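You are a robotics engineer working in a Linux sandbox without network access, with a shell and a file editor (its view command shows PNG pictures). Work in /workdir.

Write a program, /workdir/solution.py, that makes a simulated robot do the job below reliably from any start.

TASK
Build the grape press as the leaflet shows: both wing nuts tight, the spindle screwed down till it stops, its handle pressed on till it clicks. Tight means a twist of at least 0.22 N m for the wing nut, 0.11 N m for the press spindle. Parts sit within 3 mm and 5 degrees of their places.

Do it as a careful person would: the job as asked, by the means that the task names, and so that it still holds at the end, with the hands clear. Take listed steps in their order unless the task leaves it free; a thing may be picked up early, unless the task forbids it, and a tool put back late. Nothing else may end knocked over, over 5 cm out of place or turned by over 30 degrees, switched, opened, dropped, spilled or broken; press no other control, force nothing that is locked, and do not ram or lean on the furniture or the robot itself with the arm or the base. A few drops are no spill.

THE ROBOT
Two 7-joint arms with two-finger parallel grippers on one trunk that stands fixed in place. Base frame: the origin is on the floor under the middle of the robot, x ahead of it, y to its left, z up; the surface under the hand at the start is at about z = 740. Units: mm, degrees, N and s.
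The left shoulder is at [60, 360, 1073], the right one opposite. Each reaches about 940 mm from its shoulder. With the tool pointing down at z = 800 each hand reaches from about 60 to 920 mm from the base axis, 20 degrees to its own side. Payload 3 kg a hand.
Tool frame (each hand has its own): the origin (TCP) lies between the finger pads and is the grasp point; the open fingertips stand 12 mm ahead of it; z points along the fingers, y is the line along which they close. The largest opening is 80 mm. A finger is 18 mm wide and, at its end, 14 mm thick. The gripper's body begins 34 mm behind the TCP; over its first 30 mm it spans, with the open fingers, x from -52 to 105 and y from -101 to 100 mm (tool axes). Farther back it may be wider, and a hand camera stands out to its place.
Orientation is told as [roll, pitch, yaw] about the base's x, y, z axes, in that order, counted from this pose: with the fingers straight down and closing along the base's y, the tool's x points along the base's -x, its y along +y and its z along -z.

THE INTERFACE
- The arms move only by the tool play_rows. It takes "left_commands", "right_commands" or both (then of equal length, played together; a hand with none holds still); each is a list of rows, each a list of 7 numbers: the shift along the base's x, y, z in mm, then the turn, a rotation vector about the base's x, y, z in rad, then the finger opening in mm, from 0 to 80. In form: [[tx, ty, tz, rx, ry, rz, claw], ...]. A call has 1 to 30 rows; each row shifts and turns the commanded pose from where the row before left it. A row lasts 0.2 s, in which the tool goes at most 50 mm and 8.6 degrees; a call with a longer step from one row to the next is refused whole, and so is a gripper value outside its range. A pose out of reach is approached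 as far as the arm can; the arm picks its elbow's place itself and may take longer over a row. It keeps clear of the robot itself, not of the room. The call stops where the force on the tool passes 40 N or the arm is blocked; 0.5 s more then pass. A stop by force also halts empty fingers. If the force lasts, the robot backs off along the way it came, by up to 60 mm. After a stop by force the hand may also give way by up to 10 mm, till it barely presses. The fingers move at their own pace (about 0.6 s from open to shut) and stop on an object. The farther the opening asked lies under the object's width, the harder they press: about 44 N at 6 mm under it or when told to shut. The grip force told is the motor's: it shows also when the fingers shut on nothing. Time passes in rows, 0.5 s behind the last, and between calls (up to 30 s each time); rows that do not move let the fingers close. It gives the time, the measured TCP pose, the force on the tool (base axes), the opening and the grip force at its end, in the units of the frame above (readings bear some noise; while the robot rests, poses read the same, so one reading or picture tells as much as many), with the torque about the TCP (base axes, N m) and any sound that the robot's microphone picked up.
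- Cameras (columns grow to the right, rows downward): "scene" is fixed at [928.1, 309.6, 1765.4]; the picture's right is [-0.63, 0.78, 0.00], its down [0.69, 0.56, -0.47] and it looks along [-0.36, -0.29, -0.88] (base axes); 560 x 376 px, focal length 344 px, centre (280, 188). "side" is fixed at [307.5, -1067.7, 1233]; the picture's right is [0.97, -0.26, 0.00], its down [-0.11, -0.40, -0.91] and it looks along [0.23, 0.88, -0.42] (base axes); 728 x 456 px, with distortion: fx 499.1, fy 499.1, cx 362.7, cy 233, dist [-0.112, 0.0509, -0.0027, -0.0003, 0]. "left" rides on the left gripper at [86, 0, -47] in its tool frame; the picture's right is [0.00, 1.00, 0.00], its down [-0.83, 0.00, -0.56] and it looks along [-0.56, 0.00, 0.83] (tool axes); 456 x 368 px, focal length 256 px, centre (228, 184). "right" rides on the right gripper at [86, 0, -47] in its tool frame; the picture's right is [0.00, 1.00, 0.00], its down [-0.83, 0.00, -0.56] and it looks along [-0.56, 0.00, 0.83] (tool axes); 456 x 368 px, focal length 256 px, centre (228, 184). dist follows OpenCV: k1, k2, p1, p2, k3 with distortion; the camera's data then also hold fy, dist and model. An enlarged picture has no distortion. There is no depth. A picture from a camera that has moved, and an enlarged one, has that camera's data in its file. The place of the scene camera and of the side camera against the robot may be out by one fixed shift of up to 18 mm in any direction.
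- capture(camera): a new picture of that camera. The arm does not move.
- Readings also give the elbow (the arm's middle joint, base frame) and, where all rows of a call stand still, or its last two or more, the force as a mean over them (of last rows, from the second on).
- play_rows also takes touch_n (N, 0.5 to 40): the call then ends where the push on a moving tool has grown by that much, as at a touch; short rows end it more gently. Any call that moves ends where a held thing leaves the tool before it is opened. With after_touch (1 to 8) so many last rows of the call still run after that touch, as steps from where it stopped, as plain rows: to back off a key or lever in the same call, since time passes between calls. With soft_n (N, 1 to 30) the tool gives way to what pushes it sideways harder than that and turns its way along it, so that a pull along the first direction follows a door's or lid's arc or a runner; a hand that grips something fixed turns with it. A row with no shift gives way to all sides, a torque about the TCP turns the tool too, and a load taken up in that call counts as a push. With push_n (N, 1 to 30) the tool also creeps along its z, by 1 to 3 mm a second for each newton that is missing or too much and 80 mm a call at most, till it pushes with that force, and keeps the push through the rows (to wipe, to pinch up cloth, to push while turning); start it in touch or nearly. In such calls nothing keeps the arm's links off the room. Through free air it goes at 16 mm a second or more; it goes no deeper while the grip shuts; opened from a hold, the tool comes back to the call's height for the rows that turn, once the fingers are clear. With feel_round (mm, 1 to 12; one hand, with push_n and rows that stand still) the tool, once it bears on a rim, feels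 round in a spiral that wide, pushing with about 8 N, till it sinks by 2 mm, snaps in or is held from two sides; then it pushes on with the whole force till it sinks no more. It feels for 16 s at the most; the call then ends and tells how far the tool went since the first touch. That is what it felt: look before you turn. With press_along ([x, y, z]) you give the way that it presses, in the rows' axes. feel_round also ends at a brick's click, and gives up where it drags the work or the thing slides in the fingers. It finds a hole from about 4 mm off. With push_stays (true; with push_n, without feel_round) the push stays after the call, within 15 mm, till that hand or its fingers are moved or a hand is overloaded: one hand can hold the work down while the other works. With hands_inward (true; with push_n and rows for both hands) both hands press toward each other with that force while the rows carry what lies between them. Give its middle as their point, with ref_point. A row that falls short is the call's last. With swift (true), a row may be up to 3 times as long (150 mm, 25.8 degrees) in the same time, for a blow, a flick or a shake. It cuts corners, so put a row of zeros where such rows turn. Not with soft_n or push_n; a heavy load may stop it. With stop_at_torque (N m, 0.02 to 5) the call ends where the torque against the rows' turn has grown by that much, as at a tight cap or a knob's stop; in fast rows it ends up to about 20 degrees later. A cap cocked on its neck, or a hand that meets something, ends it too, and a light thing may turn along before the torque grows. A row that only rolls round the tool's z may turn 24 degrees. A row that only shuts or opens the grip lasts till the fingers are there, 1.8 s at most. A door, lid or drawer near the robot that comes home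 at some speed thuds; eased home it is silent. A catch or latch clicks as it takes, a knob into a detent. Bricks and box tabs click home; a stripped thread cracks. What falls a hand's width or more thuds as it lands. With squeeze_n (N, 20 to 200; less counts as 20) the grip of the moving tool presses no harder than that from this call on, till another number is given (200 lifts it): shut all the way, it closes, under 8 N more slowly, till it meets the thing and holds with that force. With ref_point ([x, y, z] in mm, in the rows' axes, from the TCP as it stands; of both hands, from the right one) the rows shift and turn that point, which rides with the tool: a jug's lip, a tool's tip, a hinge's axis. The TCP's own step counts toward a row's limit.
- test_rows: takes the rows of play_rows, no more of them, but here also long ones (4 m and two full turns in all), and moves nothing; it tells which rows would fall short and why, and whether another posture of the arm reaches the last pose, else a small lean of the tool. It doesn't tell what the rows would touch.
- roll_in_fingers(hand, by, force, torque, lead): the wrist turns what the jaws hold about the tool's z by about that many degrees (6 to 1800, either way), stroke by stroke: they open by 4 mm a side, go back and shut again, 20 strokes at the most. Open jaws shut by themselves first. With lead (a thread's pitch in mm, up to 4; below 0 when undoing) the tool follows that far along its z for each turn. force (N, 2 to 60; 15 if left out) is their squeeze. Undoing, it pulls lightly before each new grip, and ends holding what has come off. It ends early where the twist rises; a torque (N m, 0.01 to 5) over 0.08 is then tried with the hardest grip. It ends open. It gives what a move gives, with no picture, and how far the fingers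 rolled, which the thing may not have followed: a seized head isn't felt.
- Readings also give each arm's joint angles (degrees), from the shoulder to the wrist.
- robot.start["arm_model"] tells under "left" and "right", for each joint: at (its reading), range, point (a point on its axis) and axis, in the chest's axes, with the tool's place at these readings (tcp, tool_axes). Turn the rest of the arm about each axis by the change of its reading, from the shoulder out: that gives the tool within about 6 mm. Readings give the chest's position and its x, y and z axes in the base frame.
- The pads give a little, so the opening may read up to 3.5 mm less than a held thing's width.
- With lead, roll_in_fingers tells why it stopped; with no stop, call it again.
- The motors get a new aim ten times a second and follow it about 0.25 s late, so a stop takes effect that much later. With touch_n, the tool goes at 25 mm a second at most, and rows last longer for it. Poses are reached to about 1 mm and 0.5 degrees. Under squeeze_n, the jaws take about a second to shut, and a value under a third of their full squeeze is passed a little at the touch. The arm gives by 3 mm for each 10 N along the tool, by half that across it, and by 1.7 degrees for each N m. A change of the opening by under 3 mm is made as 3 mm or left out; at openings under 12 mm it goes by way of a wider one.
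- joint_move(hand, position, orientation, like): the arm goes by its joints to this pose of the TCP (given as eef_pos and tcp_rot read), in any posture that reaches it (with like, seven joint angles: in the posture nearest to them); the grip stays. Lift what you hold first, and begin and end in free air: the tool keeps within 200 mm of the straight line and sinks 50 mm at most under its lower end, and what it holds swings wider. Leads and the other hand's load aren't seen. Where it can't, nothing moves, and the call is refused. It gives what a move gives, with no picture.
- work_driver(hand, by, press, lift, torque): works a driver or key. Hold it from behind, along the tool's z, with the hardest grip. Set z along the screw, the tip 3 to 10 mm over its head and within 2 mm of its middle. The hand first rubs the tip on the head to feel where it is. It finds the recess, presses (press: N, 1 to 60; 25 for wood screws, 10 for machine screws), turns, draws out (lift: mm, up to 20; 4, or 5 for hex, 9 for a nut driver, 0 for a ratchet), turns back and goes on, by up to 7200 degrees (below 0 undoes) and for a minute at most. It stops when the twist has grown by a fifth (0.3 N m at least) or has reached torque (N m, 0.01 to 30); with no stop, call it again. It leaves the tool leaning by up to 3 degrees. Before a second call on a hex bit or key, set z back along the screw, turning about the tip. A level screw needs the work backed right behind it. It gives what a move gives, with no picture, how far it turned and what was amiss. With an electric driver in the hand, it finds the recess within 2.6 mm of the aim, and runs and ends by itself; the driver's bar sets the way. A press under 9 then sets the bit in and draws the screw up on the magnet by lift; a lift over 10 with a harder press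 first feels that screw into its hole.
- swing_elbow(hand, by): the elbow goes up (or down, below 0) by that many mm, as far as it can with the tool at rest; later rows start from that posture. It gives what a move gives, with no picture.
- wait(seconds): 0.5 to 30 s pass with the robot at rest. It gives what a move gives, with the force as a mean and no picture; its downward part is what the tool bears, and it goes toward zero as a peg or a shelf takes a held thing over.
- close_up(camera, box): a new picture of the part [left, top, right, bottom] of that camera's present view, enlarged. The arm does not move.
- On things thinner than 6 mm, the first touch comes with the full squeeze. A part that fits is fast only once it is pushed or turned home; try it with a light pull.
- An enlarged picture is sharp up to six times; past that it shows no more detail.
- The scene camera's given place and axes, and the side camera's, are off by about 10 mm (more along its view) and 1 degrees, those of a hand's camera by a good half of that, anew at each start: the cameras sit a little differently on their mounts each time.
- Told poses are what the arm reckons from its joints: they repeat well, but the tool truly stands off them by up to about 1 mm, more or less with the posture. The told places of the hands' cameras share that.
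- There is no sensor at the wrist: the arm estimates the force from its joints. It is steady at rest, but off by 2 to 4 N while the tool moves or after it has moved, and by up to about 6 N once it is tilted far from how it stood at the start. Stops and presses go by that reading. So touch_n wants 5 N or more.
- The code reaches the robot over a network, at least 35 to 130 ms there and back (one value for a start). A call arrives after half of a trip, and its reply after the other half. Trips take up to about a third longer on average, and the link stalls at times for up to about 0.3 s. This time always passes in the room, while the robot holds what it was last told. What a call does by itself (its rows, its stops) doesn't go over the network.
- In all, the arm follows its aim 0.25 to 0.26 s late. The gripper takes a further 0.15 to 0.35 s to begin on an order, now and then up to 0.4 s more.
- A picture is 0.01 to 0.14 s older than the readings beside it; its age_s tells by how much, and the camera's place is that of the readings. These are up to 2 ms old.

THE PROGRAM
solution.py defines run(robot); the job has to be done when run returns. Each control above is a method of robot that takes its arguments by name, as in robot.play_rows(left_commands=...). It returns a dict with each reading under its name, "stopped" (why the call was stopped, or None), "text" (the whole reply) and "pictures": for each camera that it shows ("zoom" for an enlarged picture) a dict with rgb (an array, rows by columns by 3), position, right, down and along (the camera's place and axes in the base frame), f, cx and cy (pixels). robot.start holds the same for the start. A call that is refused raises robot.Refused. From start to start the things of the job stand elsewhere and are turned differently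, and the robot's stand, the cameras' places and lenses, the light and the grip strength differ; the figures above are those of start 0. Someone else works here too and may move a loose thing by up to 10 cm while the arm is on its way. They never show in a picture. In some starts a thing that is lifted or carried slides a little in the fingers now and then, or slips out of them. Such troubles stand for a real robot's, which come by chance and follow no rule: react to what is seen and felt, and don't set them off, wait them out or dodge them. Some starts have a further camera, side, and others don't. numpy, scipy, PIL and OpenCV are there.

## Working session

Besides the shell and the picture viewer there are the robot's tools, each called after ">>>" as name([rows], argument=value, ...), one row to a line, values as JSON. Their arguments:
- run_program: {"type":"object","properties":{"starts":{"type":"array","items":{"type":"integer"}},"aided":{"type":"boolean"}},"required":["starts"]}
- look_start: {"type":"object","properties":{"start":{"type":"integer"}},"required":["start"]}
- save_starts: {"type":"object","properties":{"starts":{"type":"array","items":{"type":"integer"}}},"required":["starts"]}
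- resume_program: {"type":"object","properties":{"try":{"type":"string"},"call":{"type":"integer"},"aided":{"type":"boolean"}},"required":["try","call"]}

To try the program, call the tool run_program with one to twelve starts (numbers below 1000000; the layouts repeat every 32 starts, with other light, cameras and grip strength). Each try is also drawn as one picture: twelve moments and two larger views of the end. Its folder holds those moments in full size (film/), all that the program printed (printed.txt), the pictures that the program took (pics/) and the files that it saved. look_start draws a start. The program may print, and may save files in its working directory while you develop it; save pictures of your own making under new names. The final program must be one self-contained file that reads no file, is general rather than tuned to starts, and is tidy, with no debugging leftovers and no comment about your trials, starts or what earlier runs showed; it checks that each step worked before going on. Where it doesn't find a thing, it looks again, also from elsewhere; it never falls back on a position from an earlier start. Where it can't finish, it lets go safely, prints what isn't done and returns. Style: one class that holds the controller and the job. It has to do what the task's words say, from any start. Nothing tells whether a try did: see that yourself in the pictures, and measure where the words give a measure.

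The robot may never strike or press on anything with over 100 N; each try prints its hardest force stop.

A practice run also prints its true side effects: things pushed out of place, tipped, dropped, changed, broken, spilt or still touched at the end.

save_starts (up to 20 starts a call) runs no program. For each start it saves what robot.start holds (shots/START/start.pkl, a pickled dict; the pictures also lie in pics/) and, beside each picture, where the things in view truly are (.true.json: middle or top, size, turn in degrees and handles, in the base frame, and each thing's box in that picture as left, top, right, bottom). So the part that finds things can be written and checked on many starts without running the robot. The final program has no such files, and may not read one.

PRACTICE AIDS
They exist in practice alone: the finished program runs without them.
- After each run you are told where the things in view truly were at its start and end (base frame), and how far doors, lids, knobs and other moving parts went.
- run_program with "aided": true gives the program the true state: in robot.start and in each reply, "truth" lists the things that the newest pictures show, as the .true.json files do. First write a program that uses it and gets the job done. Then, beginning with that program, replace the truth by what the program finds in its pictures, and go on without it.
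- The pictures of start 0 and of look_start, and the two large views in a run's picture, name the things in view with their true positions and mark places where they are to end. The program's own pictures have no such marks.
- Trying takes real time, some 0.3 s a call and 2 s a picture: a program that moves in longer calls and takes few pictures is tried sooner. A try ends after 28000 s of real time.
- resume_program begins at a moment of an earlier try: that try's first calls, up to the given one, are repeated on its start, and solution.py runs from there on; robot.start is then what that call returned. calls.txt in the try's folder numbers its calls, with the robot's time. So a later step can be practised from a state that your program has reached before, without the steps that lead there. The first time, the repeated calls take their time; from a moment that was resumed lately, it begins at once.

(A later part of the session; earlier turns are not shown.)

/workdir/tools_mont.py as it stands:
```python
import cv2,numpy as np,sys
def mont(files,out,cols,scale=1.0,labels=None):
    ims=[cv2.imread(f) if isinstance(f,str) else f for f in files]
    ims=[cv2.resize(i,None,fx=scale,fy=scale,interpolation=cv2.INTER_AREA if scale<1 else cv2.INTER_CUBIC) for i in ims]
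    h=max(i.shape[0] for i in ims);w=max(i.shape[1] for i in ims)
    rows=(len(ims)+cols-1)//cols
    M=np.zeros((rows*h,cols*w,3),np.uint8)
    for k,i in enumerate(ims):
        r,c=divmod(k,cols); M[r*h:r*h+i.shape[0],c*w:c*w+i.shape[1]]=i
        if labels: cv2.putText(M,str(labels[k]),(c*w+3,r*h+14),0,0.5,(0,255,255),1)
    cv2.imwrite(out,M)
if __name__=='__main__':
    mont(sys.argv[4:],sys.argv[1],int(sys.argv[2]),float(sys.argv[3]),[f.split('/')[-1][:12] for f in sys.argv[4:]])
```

```bash
cd /workdir && cp tmp/wrap.py solution.py && cat solution.py && cat dev.py && wc -l src/*.py && cat src/g_robot.py
```

```text
import sys,os; sys.path.insert(0,'/workdir')
os.environ['OMP_NUM_THREADS']='1'
from press import *
def run(robot):
    j=PressBuilder(robot)
    try: j.run()
    except Exception: j.note('CRASH '+traceback.format_exc()); print(traceback.format_exc()[-300:])
"""development helpers: builds press.py from src/, overlays, ortho pictures"""
import glob,os,sys,pickle,importlib
import numpy as np,cv2
def build(out='/workdir/press.py'):
    s=''.join(open(f).read() for f in sorted(glob.glob('/workdir/src/*.py')))
    if not os.path.exists(out) or open(out).read()!=s: open(out,'w').write(s)
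    return s
build()
sys.path.insert(0,'/workdir')
import press as P
from tools_mont import mont
def overlay(view,things,others=(),scale=2,color=(0,255,0),img=None):
    im=cv2.resize(view.rgb[...,::-1],None,fx=scale,fy=scale,interpolation=cv2.INTER_CUBIC) if img is None else img
    for body,frame in things:
        s=P.visible_edges(view,body,frame,others,3000)
        for p,r in zip(s.pixels,s.rim):
            cv2.circle(im,tuple(np.round(((p+.5)*scale-.5)*8).astype(int).tolist()),6,color if r else (255,255,0),-1,cv2.LINE_AA,3)
    return im
def ortho(view,frame,half,res=0.25,grid=10):
    """picture on the xy plane of frame; x right, y up"""
    hx,hy=np.broadcast_to(half,2)
    X,Y=np.meshgrid(np.arange(-hx,hx+res/2,res),np.arange(hy,-hy-res/2,-res))
    uv,_=P.project(view,P.carry(frame,np.dstack([X,Y,0*X])))
    im=cv2.remap(view.rgb[...,::-1],uv.astype(np.float32),None,cv2.INTER_CUBIC).copy()
    o=im.copy()
    for x in np.arange(-(hx//grid)*grid,hx+1,grid):
        c=int(round((x+hx)/res)); cv2.line(o,(c,0),(c,im.shape[0]),(255,255,0),1); cv2.putText(im,str(int(x)),(c+2,12),0,.35,(0,255,255),1)
    for y in np.arange(-(hy//grid)*grid,hy+1,grid):
        c=int(round((hy-y)/res)); cv2.line(o,(0,c),(im.shape[1],c),(255,255,0),1); cv2.putText(im,str(int(y)),(2,c-2),0,.35,(0,255,255),1)
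    return cv2.addWeighted(im,.75,o,.25,0)
def show(T):
    return '(%.1f %.1f %.1f y%.1f t%.1f)'%(*T[:3,3],P.heading(T[:3,0]) if P.tilt_of(T)<45 else P.heading(T[:3,2]),P.tilt_of(T))
   165 src/a_geom.py
    84 src/b_shapes.py
   253 src/c_vision.py
   258 src/d_detect.py
   137 src/e_arm.py
   208 src/f_plan.py
   323 src/g_robot.py
   192 src/h_job.py
   262 src/i_handle.py
   119 src/j_run.py
    23 src/z_dev.py
  2024 total


# Camera stops of the survey as (x, y, yaw) from the press base, for the left hand and mirrored for the right.
SURVEY = [(-250, 490, -40), (-250, 260, 0), (-60, 350, 0), (-10, 540, -90), (170, 440, -140), (130, 230, -175),
          (120, 260, -70), (30, 130, 55), (-220, 60, 50), (-150, 230, -80)]
# Views of the base that calibrate a camera: the hand's yaw from the arm's direction, its pitch and the distance.
CALIBRATION = [(-180, 5, 330), (-115, 25, 290), (-45, 0, 340), (25, 15, 300), (90, 10, 330)]


class PressBuilder:
    """Builds the grape press with the robot's two hands, one at work at a time."""

    def __init__(self, robot):
        self.robot = robot
        self.reading = dict(robot.start)
        self.arms = {hand: arm_of(robot.start["arm_model"][hand], robot.start["chest position"]) for hand in HANDS}
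        self.opening = {hand: 80.0 for hand in HANDS}
        self.mount = {hand: np.eye(4) for hand in HANDS}
        self.tint = {hand: bench_tint([robot.start["pictures"][hand]]) for hand in HANDS}
        self.hand, self.held = "right", None
        self.aim = self.pose()
        self.fixed, self.loose, self.bench = [], [], None
        self.mapped, self.inspected, self.heard = None, None, ""
        self.doubts, self.shunned, self.searches = [], [], 0
        self.bound_for, self.balks = self.aim, []

    # What is known of the scene.

    def things(self, but=None):
        return [thing for thing in self.fixed + self.loose if thing is not but]

    def first(self, kind):
        return next((thing for thing in self.fixed if thing.kind == kind), None)

    def relief(self, but=None):
        key = b"".join(thing.frame.tobytes() for thing in self.things(but))
        if self.mapped is None or self.mapped[0] != key:
            self.mapped = key, relief_of(self.things(but))
        return self.mapped[1]

    # Moving the hand that is at work.

    def call(self, control, **arguments):
        reply = getattr(self.robot, control)(**arguments)
        self.reading.update(reply)
        self.heard += str(reply.get("heard") or "")
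        self.trace(control, arguments, reply)  #D
        return reply

    def read(self, name):
        return np.array(self.reading[f"{self.hand}_{name}"])

    def pose(self):
        rotation = Rotation.from_euler("xyz", self.read("tcp_rot"), degrees=True)
        return shift(self.read("eef_pos")) @ spin(rotation.as_rotvec()) @ DOWN

    def play(self, frames, rest=0, **options):
        """Moves the tool's aim through the frames and lets it rest for some rows.  Tells why it was stopped, or None."""
        opening = self.opening[self.hand]
        rows = rows_of(self.aim, frames, opening) + [[0.0] * 6 + [opening]] * rest
        for first in range(0, len(rows), 30):
            reply = self.call("play_rows", **{self.hand + "_commands": rows[first:first + 30]}, **options)
            if reply["stopped"] or "out of reach" in reply["text"]:
                self.aim = self.pose()
                if not reply["stopped"]:
                    raise RuntimeError("the arm fell short")
                return reply["stopped"]
        self.aim = self.pose() if "push_n" in options else [self.aim, *frames][-1]
        return None

    def jaws(self, opening):
        self.opening[self.hand] = float(opening)
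        self.play([], rest=1)

    def feel_toward(self, goal, force=8):
        """Moves slowly in a straight line.  Tells whether it touched something."""
        return bool(self.play(path(self.aim, goal, 10), touch_n=force))

    def glide(self, frames, rest=0):
        """Moves through free air, and raises where the tool does not arrive."""
        stopped = self.play(frames, rest)
        if stopped or gap_between(self.pose(), self.aim) > 5 or angle_between(self.pose(), self.aim) > 3:
            raise RuntimeError(stopped or "the arm is held up")

    def posture(self, hand, frame, margin=6.0):
        return posture_for(self.arms[hand], SIDE[hand], frame, margin)

    def within_reach(self, frame):
        """The frame, moved toward or away from the shoulder as far as the arm needs."""
        outward = turn("z", bearing(self.arms[self.hand], frame))[:3, 0]
        moved = (shift(outward * step) @ frame for step in sorted(range(-400, 201, 20), key=abs))
        return next((near for near in moved if self.posture(self.hand, near, 12) is not None), None)

    def safe_level(self):
        """The level that is over all loose things, wherever they may be."""
        if self.first("leaflet") is None:
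            return BENCH_Z + 290
        tops = [carry(thing.frame, SHAPES[thing.kind].corners)[:, 2].max() for thing in self.loose if thing is not self.held]
        tops += [BENCH_Z + SHAPES[kind].corners[:, 2].max() for kind in ("stand", *self.missing())]
        return min(max(tops), BENCH_Z + 95) + 20

    def over(self, frame):
        """The frame, raised till the arm and what it holds are well over everything."""
        points = [*hand_skin(round(max(self.opening[self.hand], 50)))]
        if self.held:
            points.append(carry(inverse(self.held.grip.frame), SHAPES[self.held.kind].skin))
        points = carry(frame, np.vstack(points))
        joints = self.posture(self.hand, frame)
        if joints is not None:
            points = np.vstack([points, wrist_skin(self.arms[self.hand], joints)])
        return shift(0, 0, max(0, self.safe_level() - points[:, 2].min(), -headroom(self.relief(self.held)[-1], points))) @ frame

    def travel(self, goal, rest=0):
        """Takes the tool round the shoulder and over all that is in the way, to a frame that is over everything."""
        start, posture, self.bound_for = self.aim, self.posture(self.hand, goal), goal
        roll = 0.0 if posture is None else np.degrees(posture[6]) - self.read("joint angles")[6]
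        frames = [start, *path(start, goal, 38, SIDE[self.hand] * roll, self.arms[self.hand])]
        rises, rows = np.array([self.over(frame)[2, 3] - frame[2, 3] for frame in frames]), np.arange(len(frames))
        needs = np.where(rises > 2, rises + [frame[2, 3] for frame in frames], 0)
        heights = (needs - 25 * np.maximum(np.abs(rows - rows[:, None]) - 1, 0)).max(axis=1)
        frames = [shift(0, 0, max(0, height - frame[2, 3])) @ frame for frame, height in zip(frames, heights)]
        self.glide(path(start, frames[0], 20) + frames[1:] + path(frames[-1], goal, 20), rest)

    def park(self):
        self.travel(tool_frame((250, 680 * SIDE[self.hand], 1130)))

    def work_with(self, hand):
        if hand != self.hand:
            self.park()
            self.hand = hand
            self.aim = self.pose()

    # Looking.

    def view_of(self, picture):
        view = make_view(picture, self.tint[self.hand], self.mount[self.hand])
        view.screens = [(FINGERS[side], self.pose() @ shift(0, side * self.read("finger_gap") / 2, 0)) for side in (-1, 1)]
        return view

    def snap(self):
        return self.view_of(self.call("capture", camera=self.hand)["pictures"][self.hand])

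    def enlarge(self, box):
        return self.view_of(self.call("close_up", camera=self.hand, box=[float(edge) for edge in box])["pictures"]["zoom"])

    def fine_view(self):
        view = self.snap()
        width, height = view.size // 2
        return mosaic(view, [self.enlarge((left, top, left + width, top + height)) for left in (0, width) for top in (0, height)])

    def zoom_on(self, view, points, border=6):
        """An enlarged picture of the part of a view that holds the points."""
        pixels = np.clip(project(view, points)[0], 0, view.size)
        low, high = pixels.min(0) - border, pixels.max(0) + border
        size = view.size * np.clip(((high - low) / view.size).max(), 1 / 5, 1)
        if size[0] > 0.85 * view.size[0]:
            return view
        corner = np.clip((low + high - size) / 2, 0, view.size - size)
        zoom = self.enlarge((*corner, *(corner + size)))
        (left, top), (right, bottom) = np.round([corner, corner + size]).astype(int)
        zoom.bench[0] = view.bench[0] + np.log((zoom.rgb.mean() + 6) / (view.rgb[top:bottom, left:right].mean() + 6))
        return zoom

    def stops_round(self, points, distance, count, but=None):
        """Frames of the tool whose camera sees the points, from directions as unlike as can be."""
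        middle, options = points.mean(axis=0), []
        for yaw in range(0, 360, 30):
            for pitch in (15, -10, 35):
                tool = self.over(tool_for_sight(middle, distance, yaw, pitch))
                joints, eye = self.posture(self.hand, tool, 12), carry(tool, CAMERA)
                if joints is not None and unit(middle - eye) @ tool[:3, :3] @ SIGHT > 0.92:
                    seen = unhidden(Item(frame=shift(eye)), points, placed(self.things(but))).mean()
                    options.append(Item(tool=tool, sight=unit(middle - eye), roll=joints[6], merit=seen + 0.3 * (pitch == 15)))
        chosen = []
        for _ in range(min(count, len(options))):
            chosen.append(max(options, key=lambda stop: stop.merit + 2 * min(
                [np.linalg.norm(stop.sight - other.sight) for other in chosen] + [0.6])))
        return [stop.tool for stop in sorted(chosen, key=lambda stop: stop.roll, reverse=self.read("joint angles")[6] > -45)]

    def nearest_hand(self, point):
        return min(HANDS, key=lambda hand: np.linalg.norm(self.arms[hand].shoulder - point) - 80 * (hand == self.hand))

    def locate_base(self):
        """Where the red pan of the press stands out as a disc."""
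        grid = np.dstack(np.meshgrid(np.arange(150, 950, 4.0), np.arange(-600, 600, 4.0), BENCH_Z + 57))
        radius = np.hypot(*np.mgrid[-28:29, -28:29])
        disc, ring = radius < 19, (radius > 22) & (radius < 28)
        for hand, y in (("left", 30), ("right", -30), ("right", -330), ("left", 330)):
            self.work_with(hand)
            self.travel(tool_for_camera((530, y, 1290), 0, 32), rest=2)
            view = self.snap()
            self.tint[hand] = view.bench[1:] = bench_tint([vars(view)])
            pixels = project(view, grid)[0]
            red = cv2.remap(paint_likeness(RED, tones(smoothed(view.rgb, 1)) - view.bench), np.float32(pixels), None, cv2.INTER_LINEAR)
            scores = cv2.filter2D(red * in_picture(view, pixels), -1, disc / disc.sum() - ring / ring.sum())
            if scores.max() > 0.4:
                return grid.reshape(-1, 3)[scores.argmax()]
        raise RuntimeError("the press base is not in sight")

    def survey_views(self, middle, variant=0):
        """Fine views of the bench on the working hand's side of the press; each variant has stops of its own."""
        side, views = SIDE[self.hand], []
        stops = SURVEY + np.random.default_rng(variant).uniform(-1, 1, (len(SURVEY), 3)) * (70, 70, 25) * bool(variant)
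        for x, y, yaw in stops[::1 if abs(self.pose()[1, 3] - middle[1]) > 350 else -1]:
            stop = self.within_reach(tool_for_camera((middle[0] + x, middle[1] + side * y, 1135), side * yaw, 14))
            if stop is not None:
                self.travel(self.over(stop), rest=2)
                views.append(self.fine_view())
        return views

    def calibration_views(self, middle):
        side, views = SIDE[self.hand], []
        for yaw, pitch, distance in CALIBRATION[::-side]:
            stop = tool_for_sight(middle, distance, heading(middle - self.arms[self.hand].shoulder) + side * yaw, pitch)
            stop = self.within_reach(self.over(stop))
            if stop is not None:
                self.travel(stop, rest=3)
                views.append(self.snap())
                views.append(self.zoom_on(views[-1], middle + lathe((85, 0))))
        return views

    def survey(self):
        """Finds the base, calibrates both cameras on it, and finds the bench and all that is on it."""
        middle, views, bases = self.locate_base(), [], []
        for hand in sorted(HANDS, key=lambda hand: hand != self.hand):
            self.work_with(hand)
            if views:
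                wide, near = self.survey_views(middle), self.calibration_views(middle)
            else:
                near, wide = self.calibration_views(middle), self.survey_views(middle)
            self.tint[hand] = bench_tint(map(vars, wide))
            for view in near + wide:
                view.bench[1:] = self.tint[hand]
            bases.append(calibrate(list({id(view): view for view in near + wide}.values()), shift(*middle[:2], BENCH_Z)))
            self.note(f"calibrated {hand} {show(bases[-1].frame)} {bases[-1].score:.2f}")  #D
            if bases[-1].score < 0.42:
                raise RuntimeError("the press base does not look as it should")
            self.mount[hand] = inverse(wide[0].told) @ wide[0].frame
            views += wide + near[::2]
        base = shift(*np.mean([found.frame[:2, 3] for found in bases], axis=0), BENCH_Z)
        base = base @ turn("z", np.mean([heading(found.frame[:, 0]) for found in bases]))
        self.bench = bench_top(views, base)
        self.fixed = [Item(kind="base", frame=base, resting=True), *find_leaflet(views, base)]
        self.take_stock(views, *self.bench)

    def take_stock(self, views, low, high, top=112):
        """Checks the loose things between two corners against the views, and looks there for what is missing."""
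        for thing in list(self.loose):
            if inside_by((low, high), middle_of(thing)) > 20:
                near = best_views(views, carry(thing.frame, probes_of(thing.kind).inner[:12]), 6)
                seen = prove(near, thing, 4, placed(self.things(thing)), 250)
                if seen.score < 0.7 * PROOF[thing.kind]:
                    self.note(f"gone {thing.kind} {show(thing.frame)} {seen.score:.2f}")  #D
                    self.forget(thing)
        low, high = np.maximum(low, self.bench[0]), np.minimum(high, self.bench[1])
        for thing in find_things(views, self.missing(), self.things(), self.bench, np.r_[low, BENCH_Z], np.r_[high, BENCH_Z + top]):
            thing.frame, thing.shut_in, thing.moves, thing.looks = tidied(thing.kind, thing.frame), None, 0, 0
            (self.fixed if thing.kind in FIXTURES else self.loose).append(thing)
            self.note(f"found {thing.kind} {show(thing.frame)} {thing.score:.2f} {'' if thing.resting else 'free'}")  #D

    def forget(self, thing):
        self.loose = [other for other in self.loose if other is not thing]

    def lose(self, thing, point):
        """Forgets where a thing is, and notes where to look for it."""
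        self.forget(thing)
        self.doubts.append(point)

    def look_round(self, point):
        """Takes stock of the things round a point."""
        self.work_with(self.nearest_hand(point))
        self.opening[self.hand], views = 80.0, []
        for stop in self.stops_round(np.r_[point[:2], BENCH_Z + 30] + lathe((90, 0), sides=8), 360, 5):
            self.travel(stop, rest=2)
            views.append(self.fine_view())
        self.keep("round", views, point)  #D
        by_press = np.linalg.norm((point - self.first("base").frame[:3, 3])[:2]) < 220
        self.take_stock(views, point[:2] - 160, point[:2] + 160, 250 if by_press else 112)

    def look_everywhere(self, variant):
        views = []
        for hand in sorted(HANDS, key=lambda hand: hand != self.hand):
            self.work_with(hand)
            self.opening[hand] = 80.0
            views += self.survey_views(self.first("base").frame[:3, 3], variant)
        self.keep("everywhere", views)  #D
        self.take_stock(views, *self.bench)

    def close_view(self, thing):
        return self.zoom_on(self.snap(), carry(thing.frame, SHAPES[thing.kind].corners), 16)

    def inspect(self, thing):
        """Corrects a loose thing's frame by looks from three sides.  Raises where it isn't there."""
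        self.work_with(self.nearest_hand(middle_of(thing)))
        views = []
        for stop in self.stops_round(carry(thing.frame, probes_of(thing.kind).inner[:30]), 210, 3, thing):
            self.travel(stop, rest=3)
            views.append(self.close_view(thing))
        others = placed(self.things(thing))
        seen = max((prove(views, guess, reach, others) for guess in [thing, *lookalikes(thing)] for reach in (3, 9)), key=merit)
        self.keep("inspect", views, thing, seen)  #D
        self.note(f"inspect {thing.kind} {seen.score:.2f} {show(thing.frame)} -> {show(seen.frame)} {len(views)} {'' if seen.resting else 'free'}")  #D
        if seen.score < 0.85 * PROOF[thing.kind]:
            self.lose(thing, middle_of(thing))
            raise RuntimeError(f"the {thing.kind} is not where it was")
        thing.frame, thing.resting, self.inspected = tidied(thing.kind, seen.frame), seen.resting, thing

    def confirm(self, thing):
        """Checks a loose thing's frame by one close look, or by more where that leaves a doubt.  Tells whether it held good."""
        view, others = self.close_view(thing), placed(self.things(thing))
        near, far = (prove([view], thing, reach, others) for reach in (2.5, 9))
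        moved = far.score > near.score + 0.1
        self.keep("confirm", [view], thing, far if moved else near)  #D
        self.note(f"confirm {thing.kind} {near.score:.2f} {delta(thing.frame, near.frame)} far {far.score:.2f} {delta(thing.frame, far.frame)}")  #D
        thing.looks += 1
        if thing is self.inspected and thing.looks > 2:
            return True
        if moved or near.score < PROOF[thing.kind] * (0.6 if thing is self.inspected else 1):
            self.inspect(thing)
            return False
        if thing.resting and thing is not self.inspected:
            thing.frame = tidied(thing.kind, near.frame)
        return True
```

```bash
cd /workdir && cat src/i_handle.py src/j_run.py
```

```text
    # Handling.

    def grips(self, thing):
        """Whether the jaws hold something as wide as the thing's grip.  A nut may turn in a grip that only moves it."""
        width = thing.grip.width
        narrowest = min(width, 18) if thing.kind == "nut" and not thing.grip.mounts else width
        return max(narrowest - 4.5, 1.2) < self.read("finger_gap") < width + 2.5

    def check_hold(self):
        """Measures how the held thing sits in the fingers."""
        held, tool = self.held, self.pose()
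        held.frame = tool @ inverse(held.grip.frame)
        if not self.grips(held):
            raise RuntimeError(f"the {held.kind} has slipped")
        views = [self.close_view(held)]
        seen = fit_held(views, SHAPES[held.kind], held.frame, tool, 2 if held.kind in ("nut", "handle") else 0.3, placed(self.things(held)))
        self.keep("hold", views, held, seen)  #D
        self.note(f"hold {held.kind} {seen.score:.2f} len {seen.length:.0f} {delta(held.frame, seen.frame, tool)} gap {self.read('finger_gap')}")  #D
        if seen.score > 0.25:
            held.frame, held.grip.frame = seen.frame, inverse(seen.frame) @ tool

    def hover(self, hand, tool, opening):
        self.work_with(hand)
        self.opening[hand] = float(opening)
        self.travel(self.over(tool), rest=3)

    def descend(self, tool, force=8):
        """Goes straight down to a frame, or till it touches.  Gives the height that is left."""
        above = shift(0, 0, self.aim[2, 3] - tool[2, 3]) @ tool
        if gap_between(self.aim, above) > 0.2 or angle_between(self.aim, above) > 0.2:
            self.glide(path(self.aim, above, 10))
        self.feel_toward(tool, force)
        return self.pose()[2, 3] - tool[2, 3]

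    def lift_off(self):
        self.glide(path(self.aim, self.over(self.aim), 15), rest=3)

    def let_go(self, opening):
        if self.pose()[2, 3] > self.aim[2, 3] + 1.2:
            self.play([shift(0, 0, self.pose()[2, 3] - self.aim[2, 3]) @ self.aim])
        self.jaws(opening)
        self.held = None

    def pick(self, thing, move):
        tool = thing.frame @ move.grip.frame
        left = self.descend(tool)
        if left > 3.5:
            raise RuntimeError(f"something is in the way to the {thing.kind}")
        if self.aim[2, 3] > tool[2, 3] + 0.1:
            self.play([shift(0, 0, 1.5) @ self.aim])
        self.jaws(0)
        thing.grip = Item(**vars(move.grip))
        thing.grip.frame = thing.grip.frame @ shift(carry(inverse(tool), self.pose()[:3, 3]) * (1, 0, 1))
        if not self.grips(thing):
            raise RuntimeError(f"the fingers missed the {thing.kind}")
        self.held = thing
        way = [shift(0, 0, 1.5) @ self.aim, shift(move.slide + (0, 0, 1.5)) @ self.aim] if move.slide.any() else []
        for stop in way + [shift(move.slide + (0, 0, 30)) @ self.aim]:
            if self.feel_toward(stop, 16):
                raise RuntimeError(f"the {thing.kind} has caught on something")
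        self.lift_off()
        self.check_hold()

    def drag(self, thing, move):
        tool = shift(0, 0, -4) @ thing.frame @ move.grip.frame
        if self.descend(tool, 12) > 7:
            raise RuntimeError(f"something is in the way to the {thing.kind}")
        start = self.aim
        self.play(path(start, shift(move.slide) @ start, 4), touch_n=20)
        thing.frame, thing.shut_in = shift((self.aim - start)[:3, 3] * (1, 1, 0)) @ thing.frame, None
        self.lift_off()
        self.inspect(thing)

    def sight_seat(self, move):
        """The frame that the held thing is to get, as the camera sees the press from close by."""
        if move.seat.place is None:
            return move.goal
        guide = self.first(STEPS[self.held.kind].guide)
        view = self.close_view(guide)
        seen = fit([view], SHAPES[guide.kind], guide.frame, freedom(1.5, 1, 0.5, 0), 4, placed(self.things(guide)))
        self.keep("seat", [view], guide, seen)  #D
        self.note(f"seat {guide.kind} {seen.score:.2f} len {seen.length:.0f} {delta(guide.frame, seen.frame)}")  #D
        return seen.frame @ inverse(guide.frame) @ move.goal if seen.score > 0.3 else move.goal

    def insert(self, move):
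        """Lowers the held thing onto its seat from just over it.  Tells whether it got there."""
        thing, above = self.held, shift(0, 0, move.seat.entry + 8)
        self.feel_toward(above @ move.goal @ thing.grip.frame)
        self.play([], rest=2)
        self.check_hold()
        goal = self.sight_seat(move)
        tool = goal @ thing.grip.frame
        self.glide(path(self.aim, above @ tool, 10))
        if move.seat.place is None:
            return self.descend(shift(0, 0, -4) @ tool, 7) < 10
        beyond = 0 if thing.kind == "sleeve" else 3
        left = self.descend(shift(0, 0, -beyond) @ tool, 14) - beyond
        self.note(f"put {thing.kind} {delta(tool, self.pose())} F {self.read('force')}")  #D
        if left > 2.8:
            self.play([], rest=3, push_n=14, feel_round=3, press_along=[0, 0, -1])
            self.check_hold()
            left = thing.frame[2, 3] - goal[2, 3]
            self.note(f"FELT {thing.kind} left {left:.1f} {delta(tool, self.pose())} F {self.read('force')}")  #D
        return left <= 2.8

    def put(self, move):
        thing, place = self.held, move.seat.place
        self.travel(self.over(shift(0, 0, move.seat.entry + 8) @ move.goal @ thing.grip.frame))
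        self.heard = ""
        if not self.insert(move):
            self.shunned += [move.goal[:2, 3]] * (place is None)
            raise RuntimeError(f"the {thing.kind} does not go down to its seat")
        if move.seat.stroke:
            self.play([nudged(self.aim, share * np.r_[0, 0, -1.5, 0, 0, -np.radians(move.seat.stroke)], move.goal[:3, 3])
                       for share in np.linspace(0.1, 1, 10)], stop_at_torque=0.5)
        released = self.pose() @ inverse(thing.grip.frame)
        self.let_go(thing.grip.width + 9)
        if place is None:
            thing.frame, thing.resting, thing.shut_in = tidied(thing.kind, move.goal), True, False
        else:
            rise = STEPS[thing.kind].stop * (thing.kind in (*THREADS, "handle"))
            yaw = heading((inverse(place) @ released)[:, 0]) * (thing.kind == "nut")
            thing.frame, thing.resting = place @ shift(0, 0, rise) @ turn("z", yaw), False
        self.lift_off()
        if place is None:
            self.confirm(thing)
        elif not self.is_there(thing):
            self.inspect(thing)

    def is_there(self, thing):
        """Whether a close look shows a part of the press sitting where it is thought to be."""
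        view = self.close_view(thing)
        seen = track([view], SHAPES[thing.kind], thing.frame, freedom(3, 3, 3, 3), placed(self.things(thing)))
        self.keep("seated", [view], thing, seen)  #D
        self.note(f"seated {thing.kind} {seen.score:.2f} len {seen.length:.0f} {delta(thing.frame, seen.frame)}")  #D
        return seen.score > 0.8 * PROOF[thing.kind] and sits(thing.kind, seen.frame, thing.frame)

    def set_down(self):
        """Lowers what the jaws hold onto a free part of the bench, however it sits, and lets go of it."""
        thing, start = self.held, self.aim
        spots, spare = free_spots(self.relief(thing), self.bench, SHAPES[thing.kind].radius)
        costs = np.linalg.norm(spots - start[:2, 3], axis=1) + 3 * np.maximum(90 - spare, 0)
        floor = BENCH_Z + 3 - min(carry(start, points)[:, 2].min() for points in hand_skin(40))
        lows = (shift(*(spot - start[:2, 3]), floor) @ start for spot in spots[np.argsort(costs)])
        low = next((low for low in lows if self.hold_cost(self.hand, low, 40, self.relief(thing)) < np.inf), None)
        if low is None:
            raise RuntimeError(f"there is no room to put the {thing.kind} down")
        self.travel(self.over(low))
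        self.descend(low, 7)
        self.let_go(min(self.read("finger_gap") + 20, 80))
        self.lose(thing, low[:3, 3])
        self.lift_off()

    # Screwing and pressing.

    def twist(self, by, sink=0.0, pace=15):
        """The frames that roll the tool, clockwise as seen from above, while it sinks."""
        shares = np.linspace(0, 1, int(abs(by) // pace) + 2)[1:]
        return [shift(0, 0, -sink * share) @ self.aim @ turn("z", by * share) for share in shares]

    def stroke_left(self, hand, roll, stroke):
        """How much is left, at this angle of the last joint, of a stroke in the middle of that joint's range."""
        return stroke / 2 + SIDE[hand] * (roll - np.degrees(self.arms[hand].limits[6].mean()))

    def tighten(self, thread):
        """Turns on in small steps.  Tells whether the twist got as high as it should; the arm's give measures it too."""
        twists = [0.0]
        told = []  #D
        for _ in range((310 - thread.stroke) // 10):
            self.play(self.twist(5), rest=3)
            give = wrap(heading(self.pose()[:, 0]) - heading(self.aim[:, 0]))
            twists.append((give / GIVE + self.read("ft_torque")[2]) / 2)
            told.append(f"{give / GIVE:.2f}/{self.read('ft_torque')[2]:.2f}")  #D
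            if min(twists[-2:]) > thread.torque:
                break
        self.note(f"tighten {' '.join(told)} gap {self.read('finger_gap')}")  #D
        return min(twists[-2:]) > thread.torque

    def screw_grip(self, thing):
        """The hand and the grip, square on a nut's hub or on the spindle's collar, for the longest first stroke."""
        thread, relief, options = THREADS[thing.kind], self.relief(thing), []
        for hand, yaw in product(HANDS, ROUND if thing.kind in ALIKE else (0, 180)):
            grip = tool_frame((0, 0, thread.spot), yaw)
            joints = self.posture(hand, thing.frame @ grip, 12)
            if joints is not None:
                left = self.stroke_left(hand, np.degrees(joints[6]), thread.stroke)
                cost = self.hold_cost(hand, shift(0, 0, 6) @ thing.frame @ grip, thread.opening, relief)
                options.append((cost + 0.02 * abs(left - thread.stroke) + 6 * (hand != self.hand) + 50 * (left < 30), hand, grip))
        if not options:
            raise RuntimeError(f"the {thing.kind} is out of reach")
        return min(options, key=lambda option: option[0])[1:]

    def screw_home(self, thing):
        """Screws a nut or the spindle down, stroke by stroke, till it is tight."""
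        thread = THREADS[thing.kind]
        hand, grip = self.screw_grip(thing)
        self.hover(hand, thing.frame @ grip, thread.opening)
        view = self.close_view(thing)
        seen = fit([view], SHAPES[thing.kind], thing.frame, freedom(1, 1, 10 * (thing.kind == "nut"), 0), 4, placed(self.things(thing)))
        self.note(f"screw {thing.kind} {hand} {seen.score:.2f} {delta(thing.frame, seen.frame)}")  #D
        if self.descend((seen.frame if seen.score > 0.3 else thing.frame) @ grip) > 4:
            raise RuntimeError(f"something is in the way to the {thing.kind}")
        lowest, tight, turned = thing.place[2, 3] + thread.spot, False, 0
        top = max(self.aim[2, 3] - 1, lowest)
        while not tight and turned < (top - lowest + 3) / thread.pitch * 360:
            by = self.stroke_left(hand, self.read("joint angles")[6], thread.stroke)
            if by < 25:
                self.jaws(thread.opening)
                back = -thread.stroke + by * (thing.kind in ALIKE)
                self.glide([shift(0, 0, 2) @ frame for frame in self.twist(back, pace=23)] + self.twist(back, pace=360))
                by -= back
            self.jaws(0)
            if not -5 < self.read("finger_gap") - thread.width < 8:
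                raise RuntimeError(f"the fingers missed the {thing.kind}")
            sink = self.aim[2, 3] - max(lowest, top - (turned + by) * thread.pitch / 360)
            if self.play(self.twist(by, sink), stop_at_torque=0.1 + thread.torque * 0.6):
                tight = self.tighten(thread)
            turned += max(10, by - self.stroke_left(hand, self.read("joint angles")[6], thread.stroke))
        self.note(f"turned {turned:.0f} tight {tight}")  #D
        tight = tight or self.tighten(thread)
        thing.frame = thing.place @ turn("z", heading((inverse(thing.place) @ self.pose())[:, 0]) * (thing.kind == "nut"))
        self.let_go(thread.opening)
        self.lift_off()
        height = self.height_of(thing)
        if not tight or height > 2.5:
            thing.frame = shift(0, 0, max(height, 0)) @ thing.frame
            raise RuntimeError(f"the {thing.kind} is not tight")
        thing.home = True

    def height_of(self, thing):
        """How far a close look shows a screwed part to stand over its place."""
        views, others = [self.close_view(thing)], placed(self.things(thing))
        yaws = (0, -25, 25) if thing.kind == "nut" else (0,)
        fits = [(fit(views, SHAPES[thing.kind], thing.frame @ shift(0, 0, rise) @ turn("z", yaw), freedom(0.5, 2, 10 * (thing.kind == "nut"), 0), 4, others), rise)
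                for rise in np.arange(0, STEPS[thing.kind].stop + 1, 4) for yaw in yaws]
        seen = max(fits, key=lambda entry: entry[0].score - 0.05 * (entry[1] > 0))[0]
        self.keep("height", views, thing, seen)  #D
        self.note(f"height {thing.kind} {seen.score:.2f} {delta(thing.frame, seen.frame)}")  #D
        thing.frame = thing.place @ turn("z", heading((inverse(thing.place) @ seen.frame)[:, 0]))
        return seen.frame[2, 3] - thing.place[2, 3]

    def press_home(self, thing):
        """Presses on the handle's hub with the shut fingertips till it clicks."""
        relief = self.relief(thing)
        tools = [(hand, thing.place @ tool_frame((0, 0, 31.8), yaw)) for hand in HANDS for yaw in ROUND]
        hand, tool = min(tools, key=lambda way: self.hold_cost(*way, 0, relief) + 6 * (way[0] != self.hand))
        if not self.clicked():
            self.hover(hand, tool, 0)
            self.descend(tool)
        for _ in range(14):
            if self.clicked() or self.read("force")[2] > 34:
                break
            self.play([shift(0, 0, -2) @ self.aim], rest=2)
            self.note(f"press {delta(tool, self.pose())} F {self.read('force')} {self.heard}")  #D
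        self.lift_off()
        if not self.clicked():
            raise RuntimeError("the handle has not clicked")
        thing.frame, thing.home = thing.place, True

    def clicked(self):
        return "snap" in self.heard or "click" in self.heard

    # The job.

    def due(self):
        """The kind of part that the leaflet asks for next, or None."""
        return next((kind for kind in STEPS if self.open_places(kind)), None)

    def missing(self):
        kinds = [thing.kind for thing in self.things()]
        return [kind for kind in PROOF for _ in range(COUNTS.get(kind, 1) - kinds.count(kind))]

    def note_seated(self):
        """Counts the loose parts that sit on their places as parts of the press."""
        for thing in list(self.loose):
            rise = STEPS[thing.kind].stop * (thing.kind in (*THREADS, "handle"))
            for place in self.open_places(thing.kind):
                if thing is not self.held and sits(thing.kind, thing.frame, place, rise):
                    self.forget(thing)
                    local = inverse(place) @ thing.frame
                    thing.frame = place @ shift(0, 0, np.clip(local[2, 3], 0, rise)) @ turn("z", heading(local[:, 0]) * (thing.kind == "nut"))
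                    thing.place, thing.home = place, not rise
                    self.fixed.append(thing)
                    self.note(f"MOUNTED {thing.kind}")  #D

    def search(self):
        """Looks for what is missing, each time in another way."""
        self.searches += 1
        if self.searches % 3 == 2:
            self.look_round(self.first("base").frame[:3, 3])
        else:
            self.look_everywhere(self.searches)

    def move_part(self, due):
        option = self.next_move(due)
        if option is None:
            stuck = next(thing for thing in self.loose if thing.kind == due)
            if stuck is not self.inspected:
                return self.inspect(stuck)
            self.lose(stuck, middle_of(stuck))
            raise RuntimeError(f"no {due} can be picked up")
        thing, move = option
        self.note(f"plan {thing.kind} {show(thing.frame)} {move.hand} lean {lean_of(thing.frame @ move.grip.frame):.0f} slide {move.slide.round()}" + (f" w{move.grip.width} /{lean_of(move.goal @ move.grip.frame):.0f} to {show(move.goal)} cost {move.cost:.0f}" if move.seat else " DRAG"))  #D
        if (tilt_of(thing.frame) > 5 or not thing.resting) and thing is not self.inspected:
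            return self.inspect(thing)
        self.hover(move.hand, thing.frame @ move.grip.frame, move.grip.opening)
        if self.confirm(thing):
            self.inspected, thing.looks = None, 0
            thing.moves += 1
            if move.seat is None:
                return self.drag(thing, move)
            self.pick(thing, move)
            self.put(move)

    def step(self):
        """Does the next thing that the job needs.  Tells whether there was one."""
        if self.bench is None:
            self.survey()
            return True
        self.note_seated()
        self.save()  #D
        due, missing = self.due(), self.missing()
        unfinished = next((thing for thing in self.fixed if thing.kind in STEPS and not thing.home), None)
        self.searches *= bool(missing)
        if self.held:
            self.held.moves += 1
            move = self.grips(self.held) and self.plan(self.held, self.held.kind == due and self.held.moves % 3 != 0)
            self.put(move) if move else self.set_down()
        elif self.doubts:
            self.look_round(self.doubts.pop())
        elif unfinished:
            self.screw_home(unfinished) if unfinished.kind in THREADS else self.press_home(unfinished)
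        elif due is None:
            return False
        elif missing and not self.searches or not any(thing.kind == due for thing in self.loose):
            if self.searches >= 6:
                return False
            self.search()
        else:
            self.move_part(due)
        return True

    def recover(self):
        """After a trouble: gets the hand clear, and notes where to look."""
        self.aim = self.pose()
        gap, low = self.read("finger_gap"), self.over(self.aim)[2, 3] - self.aim[2, 3] > 5
        if self.held and gap < 1.2:
            self.lose(self.held, self.aim[:3, 3])
            self.held = None
        else:
            self.balks.append((self.hand, self.bound_for))
            self.doubts += [self.aim[:3, 3]] * bool(low and not self.held)
        if not self.held and not self.opening[self.hand]:
            self.jaws(min(gap + 9, 80))
        self.feel_toward(self.over(self.aim), 25)

    def undone(self):
        if self.bench is None:
            return list(STEPS)
        homes = [thing.kind for thing in self.fixed if thing.kind in STEPS and thing.home]
        return [kind for kind in STEPS if homes.count(kind) < COUNTS.get(kind, 1)]

    def run(self):
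        troubles = 0
        for _ in range(250):
            try:
                if troubles > 24 or not self.step():
                    break
            except (RuntimeError, self.robot.Refused) as trouble:
                self.note(f"TROUBLE {str(trouble)[:150]} @{traceback.extract_tb(trouble.__traceback__)[2].name}>{traceback.extract_tb(trouble.__traceback__)[-2].name}")  #D
                troubles += 1
                self.recover()
        if self.held:
            self.set_down()
        self.park()
        print("Not done: " + ", ".join(self.undone()) if self.undone() else "The press is built.")


def run(robot):
    PressBuilder(robot).run()
```

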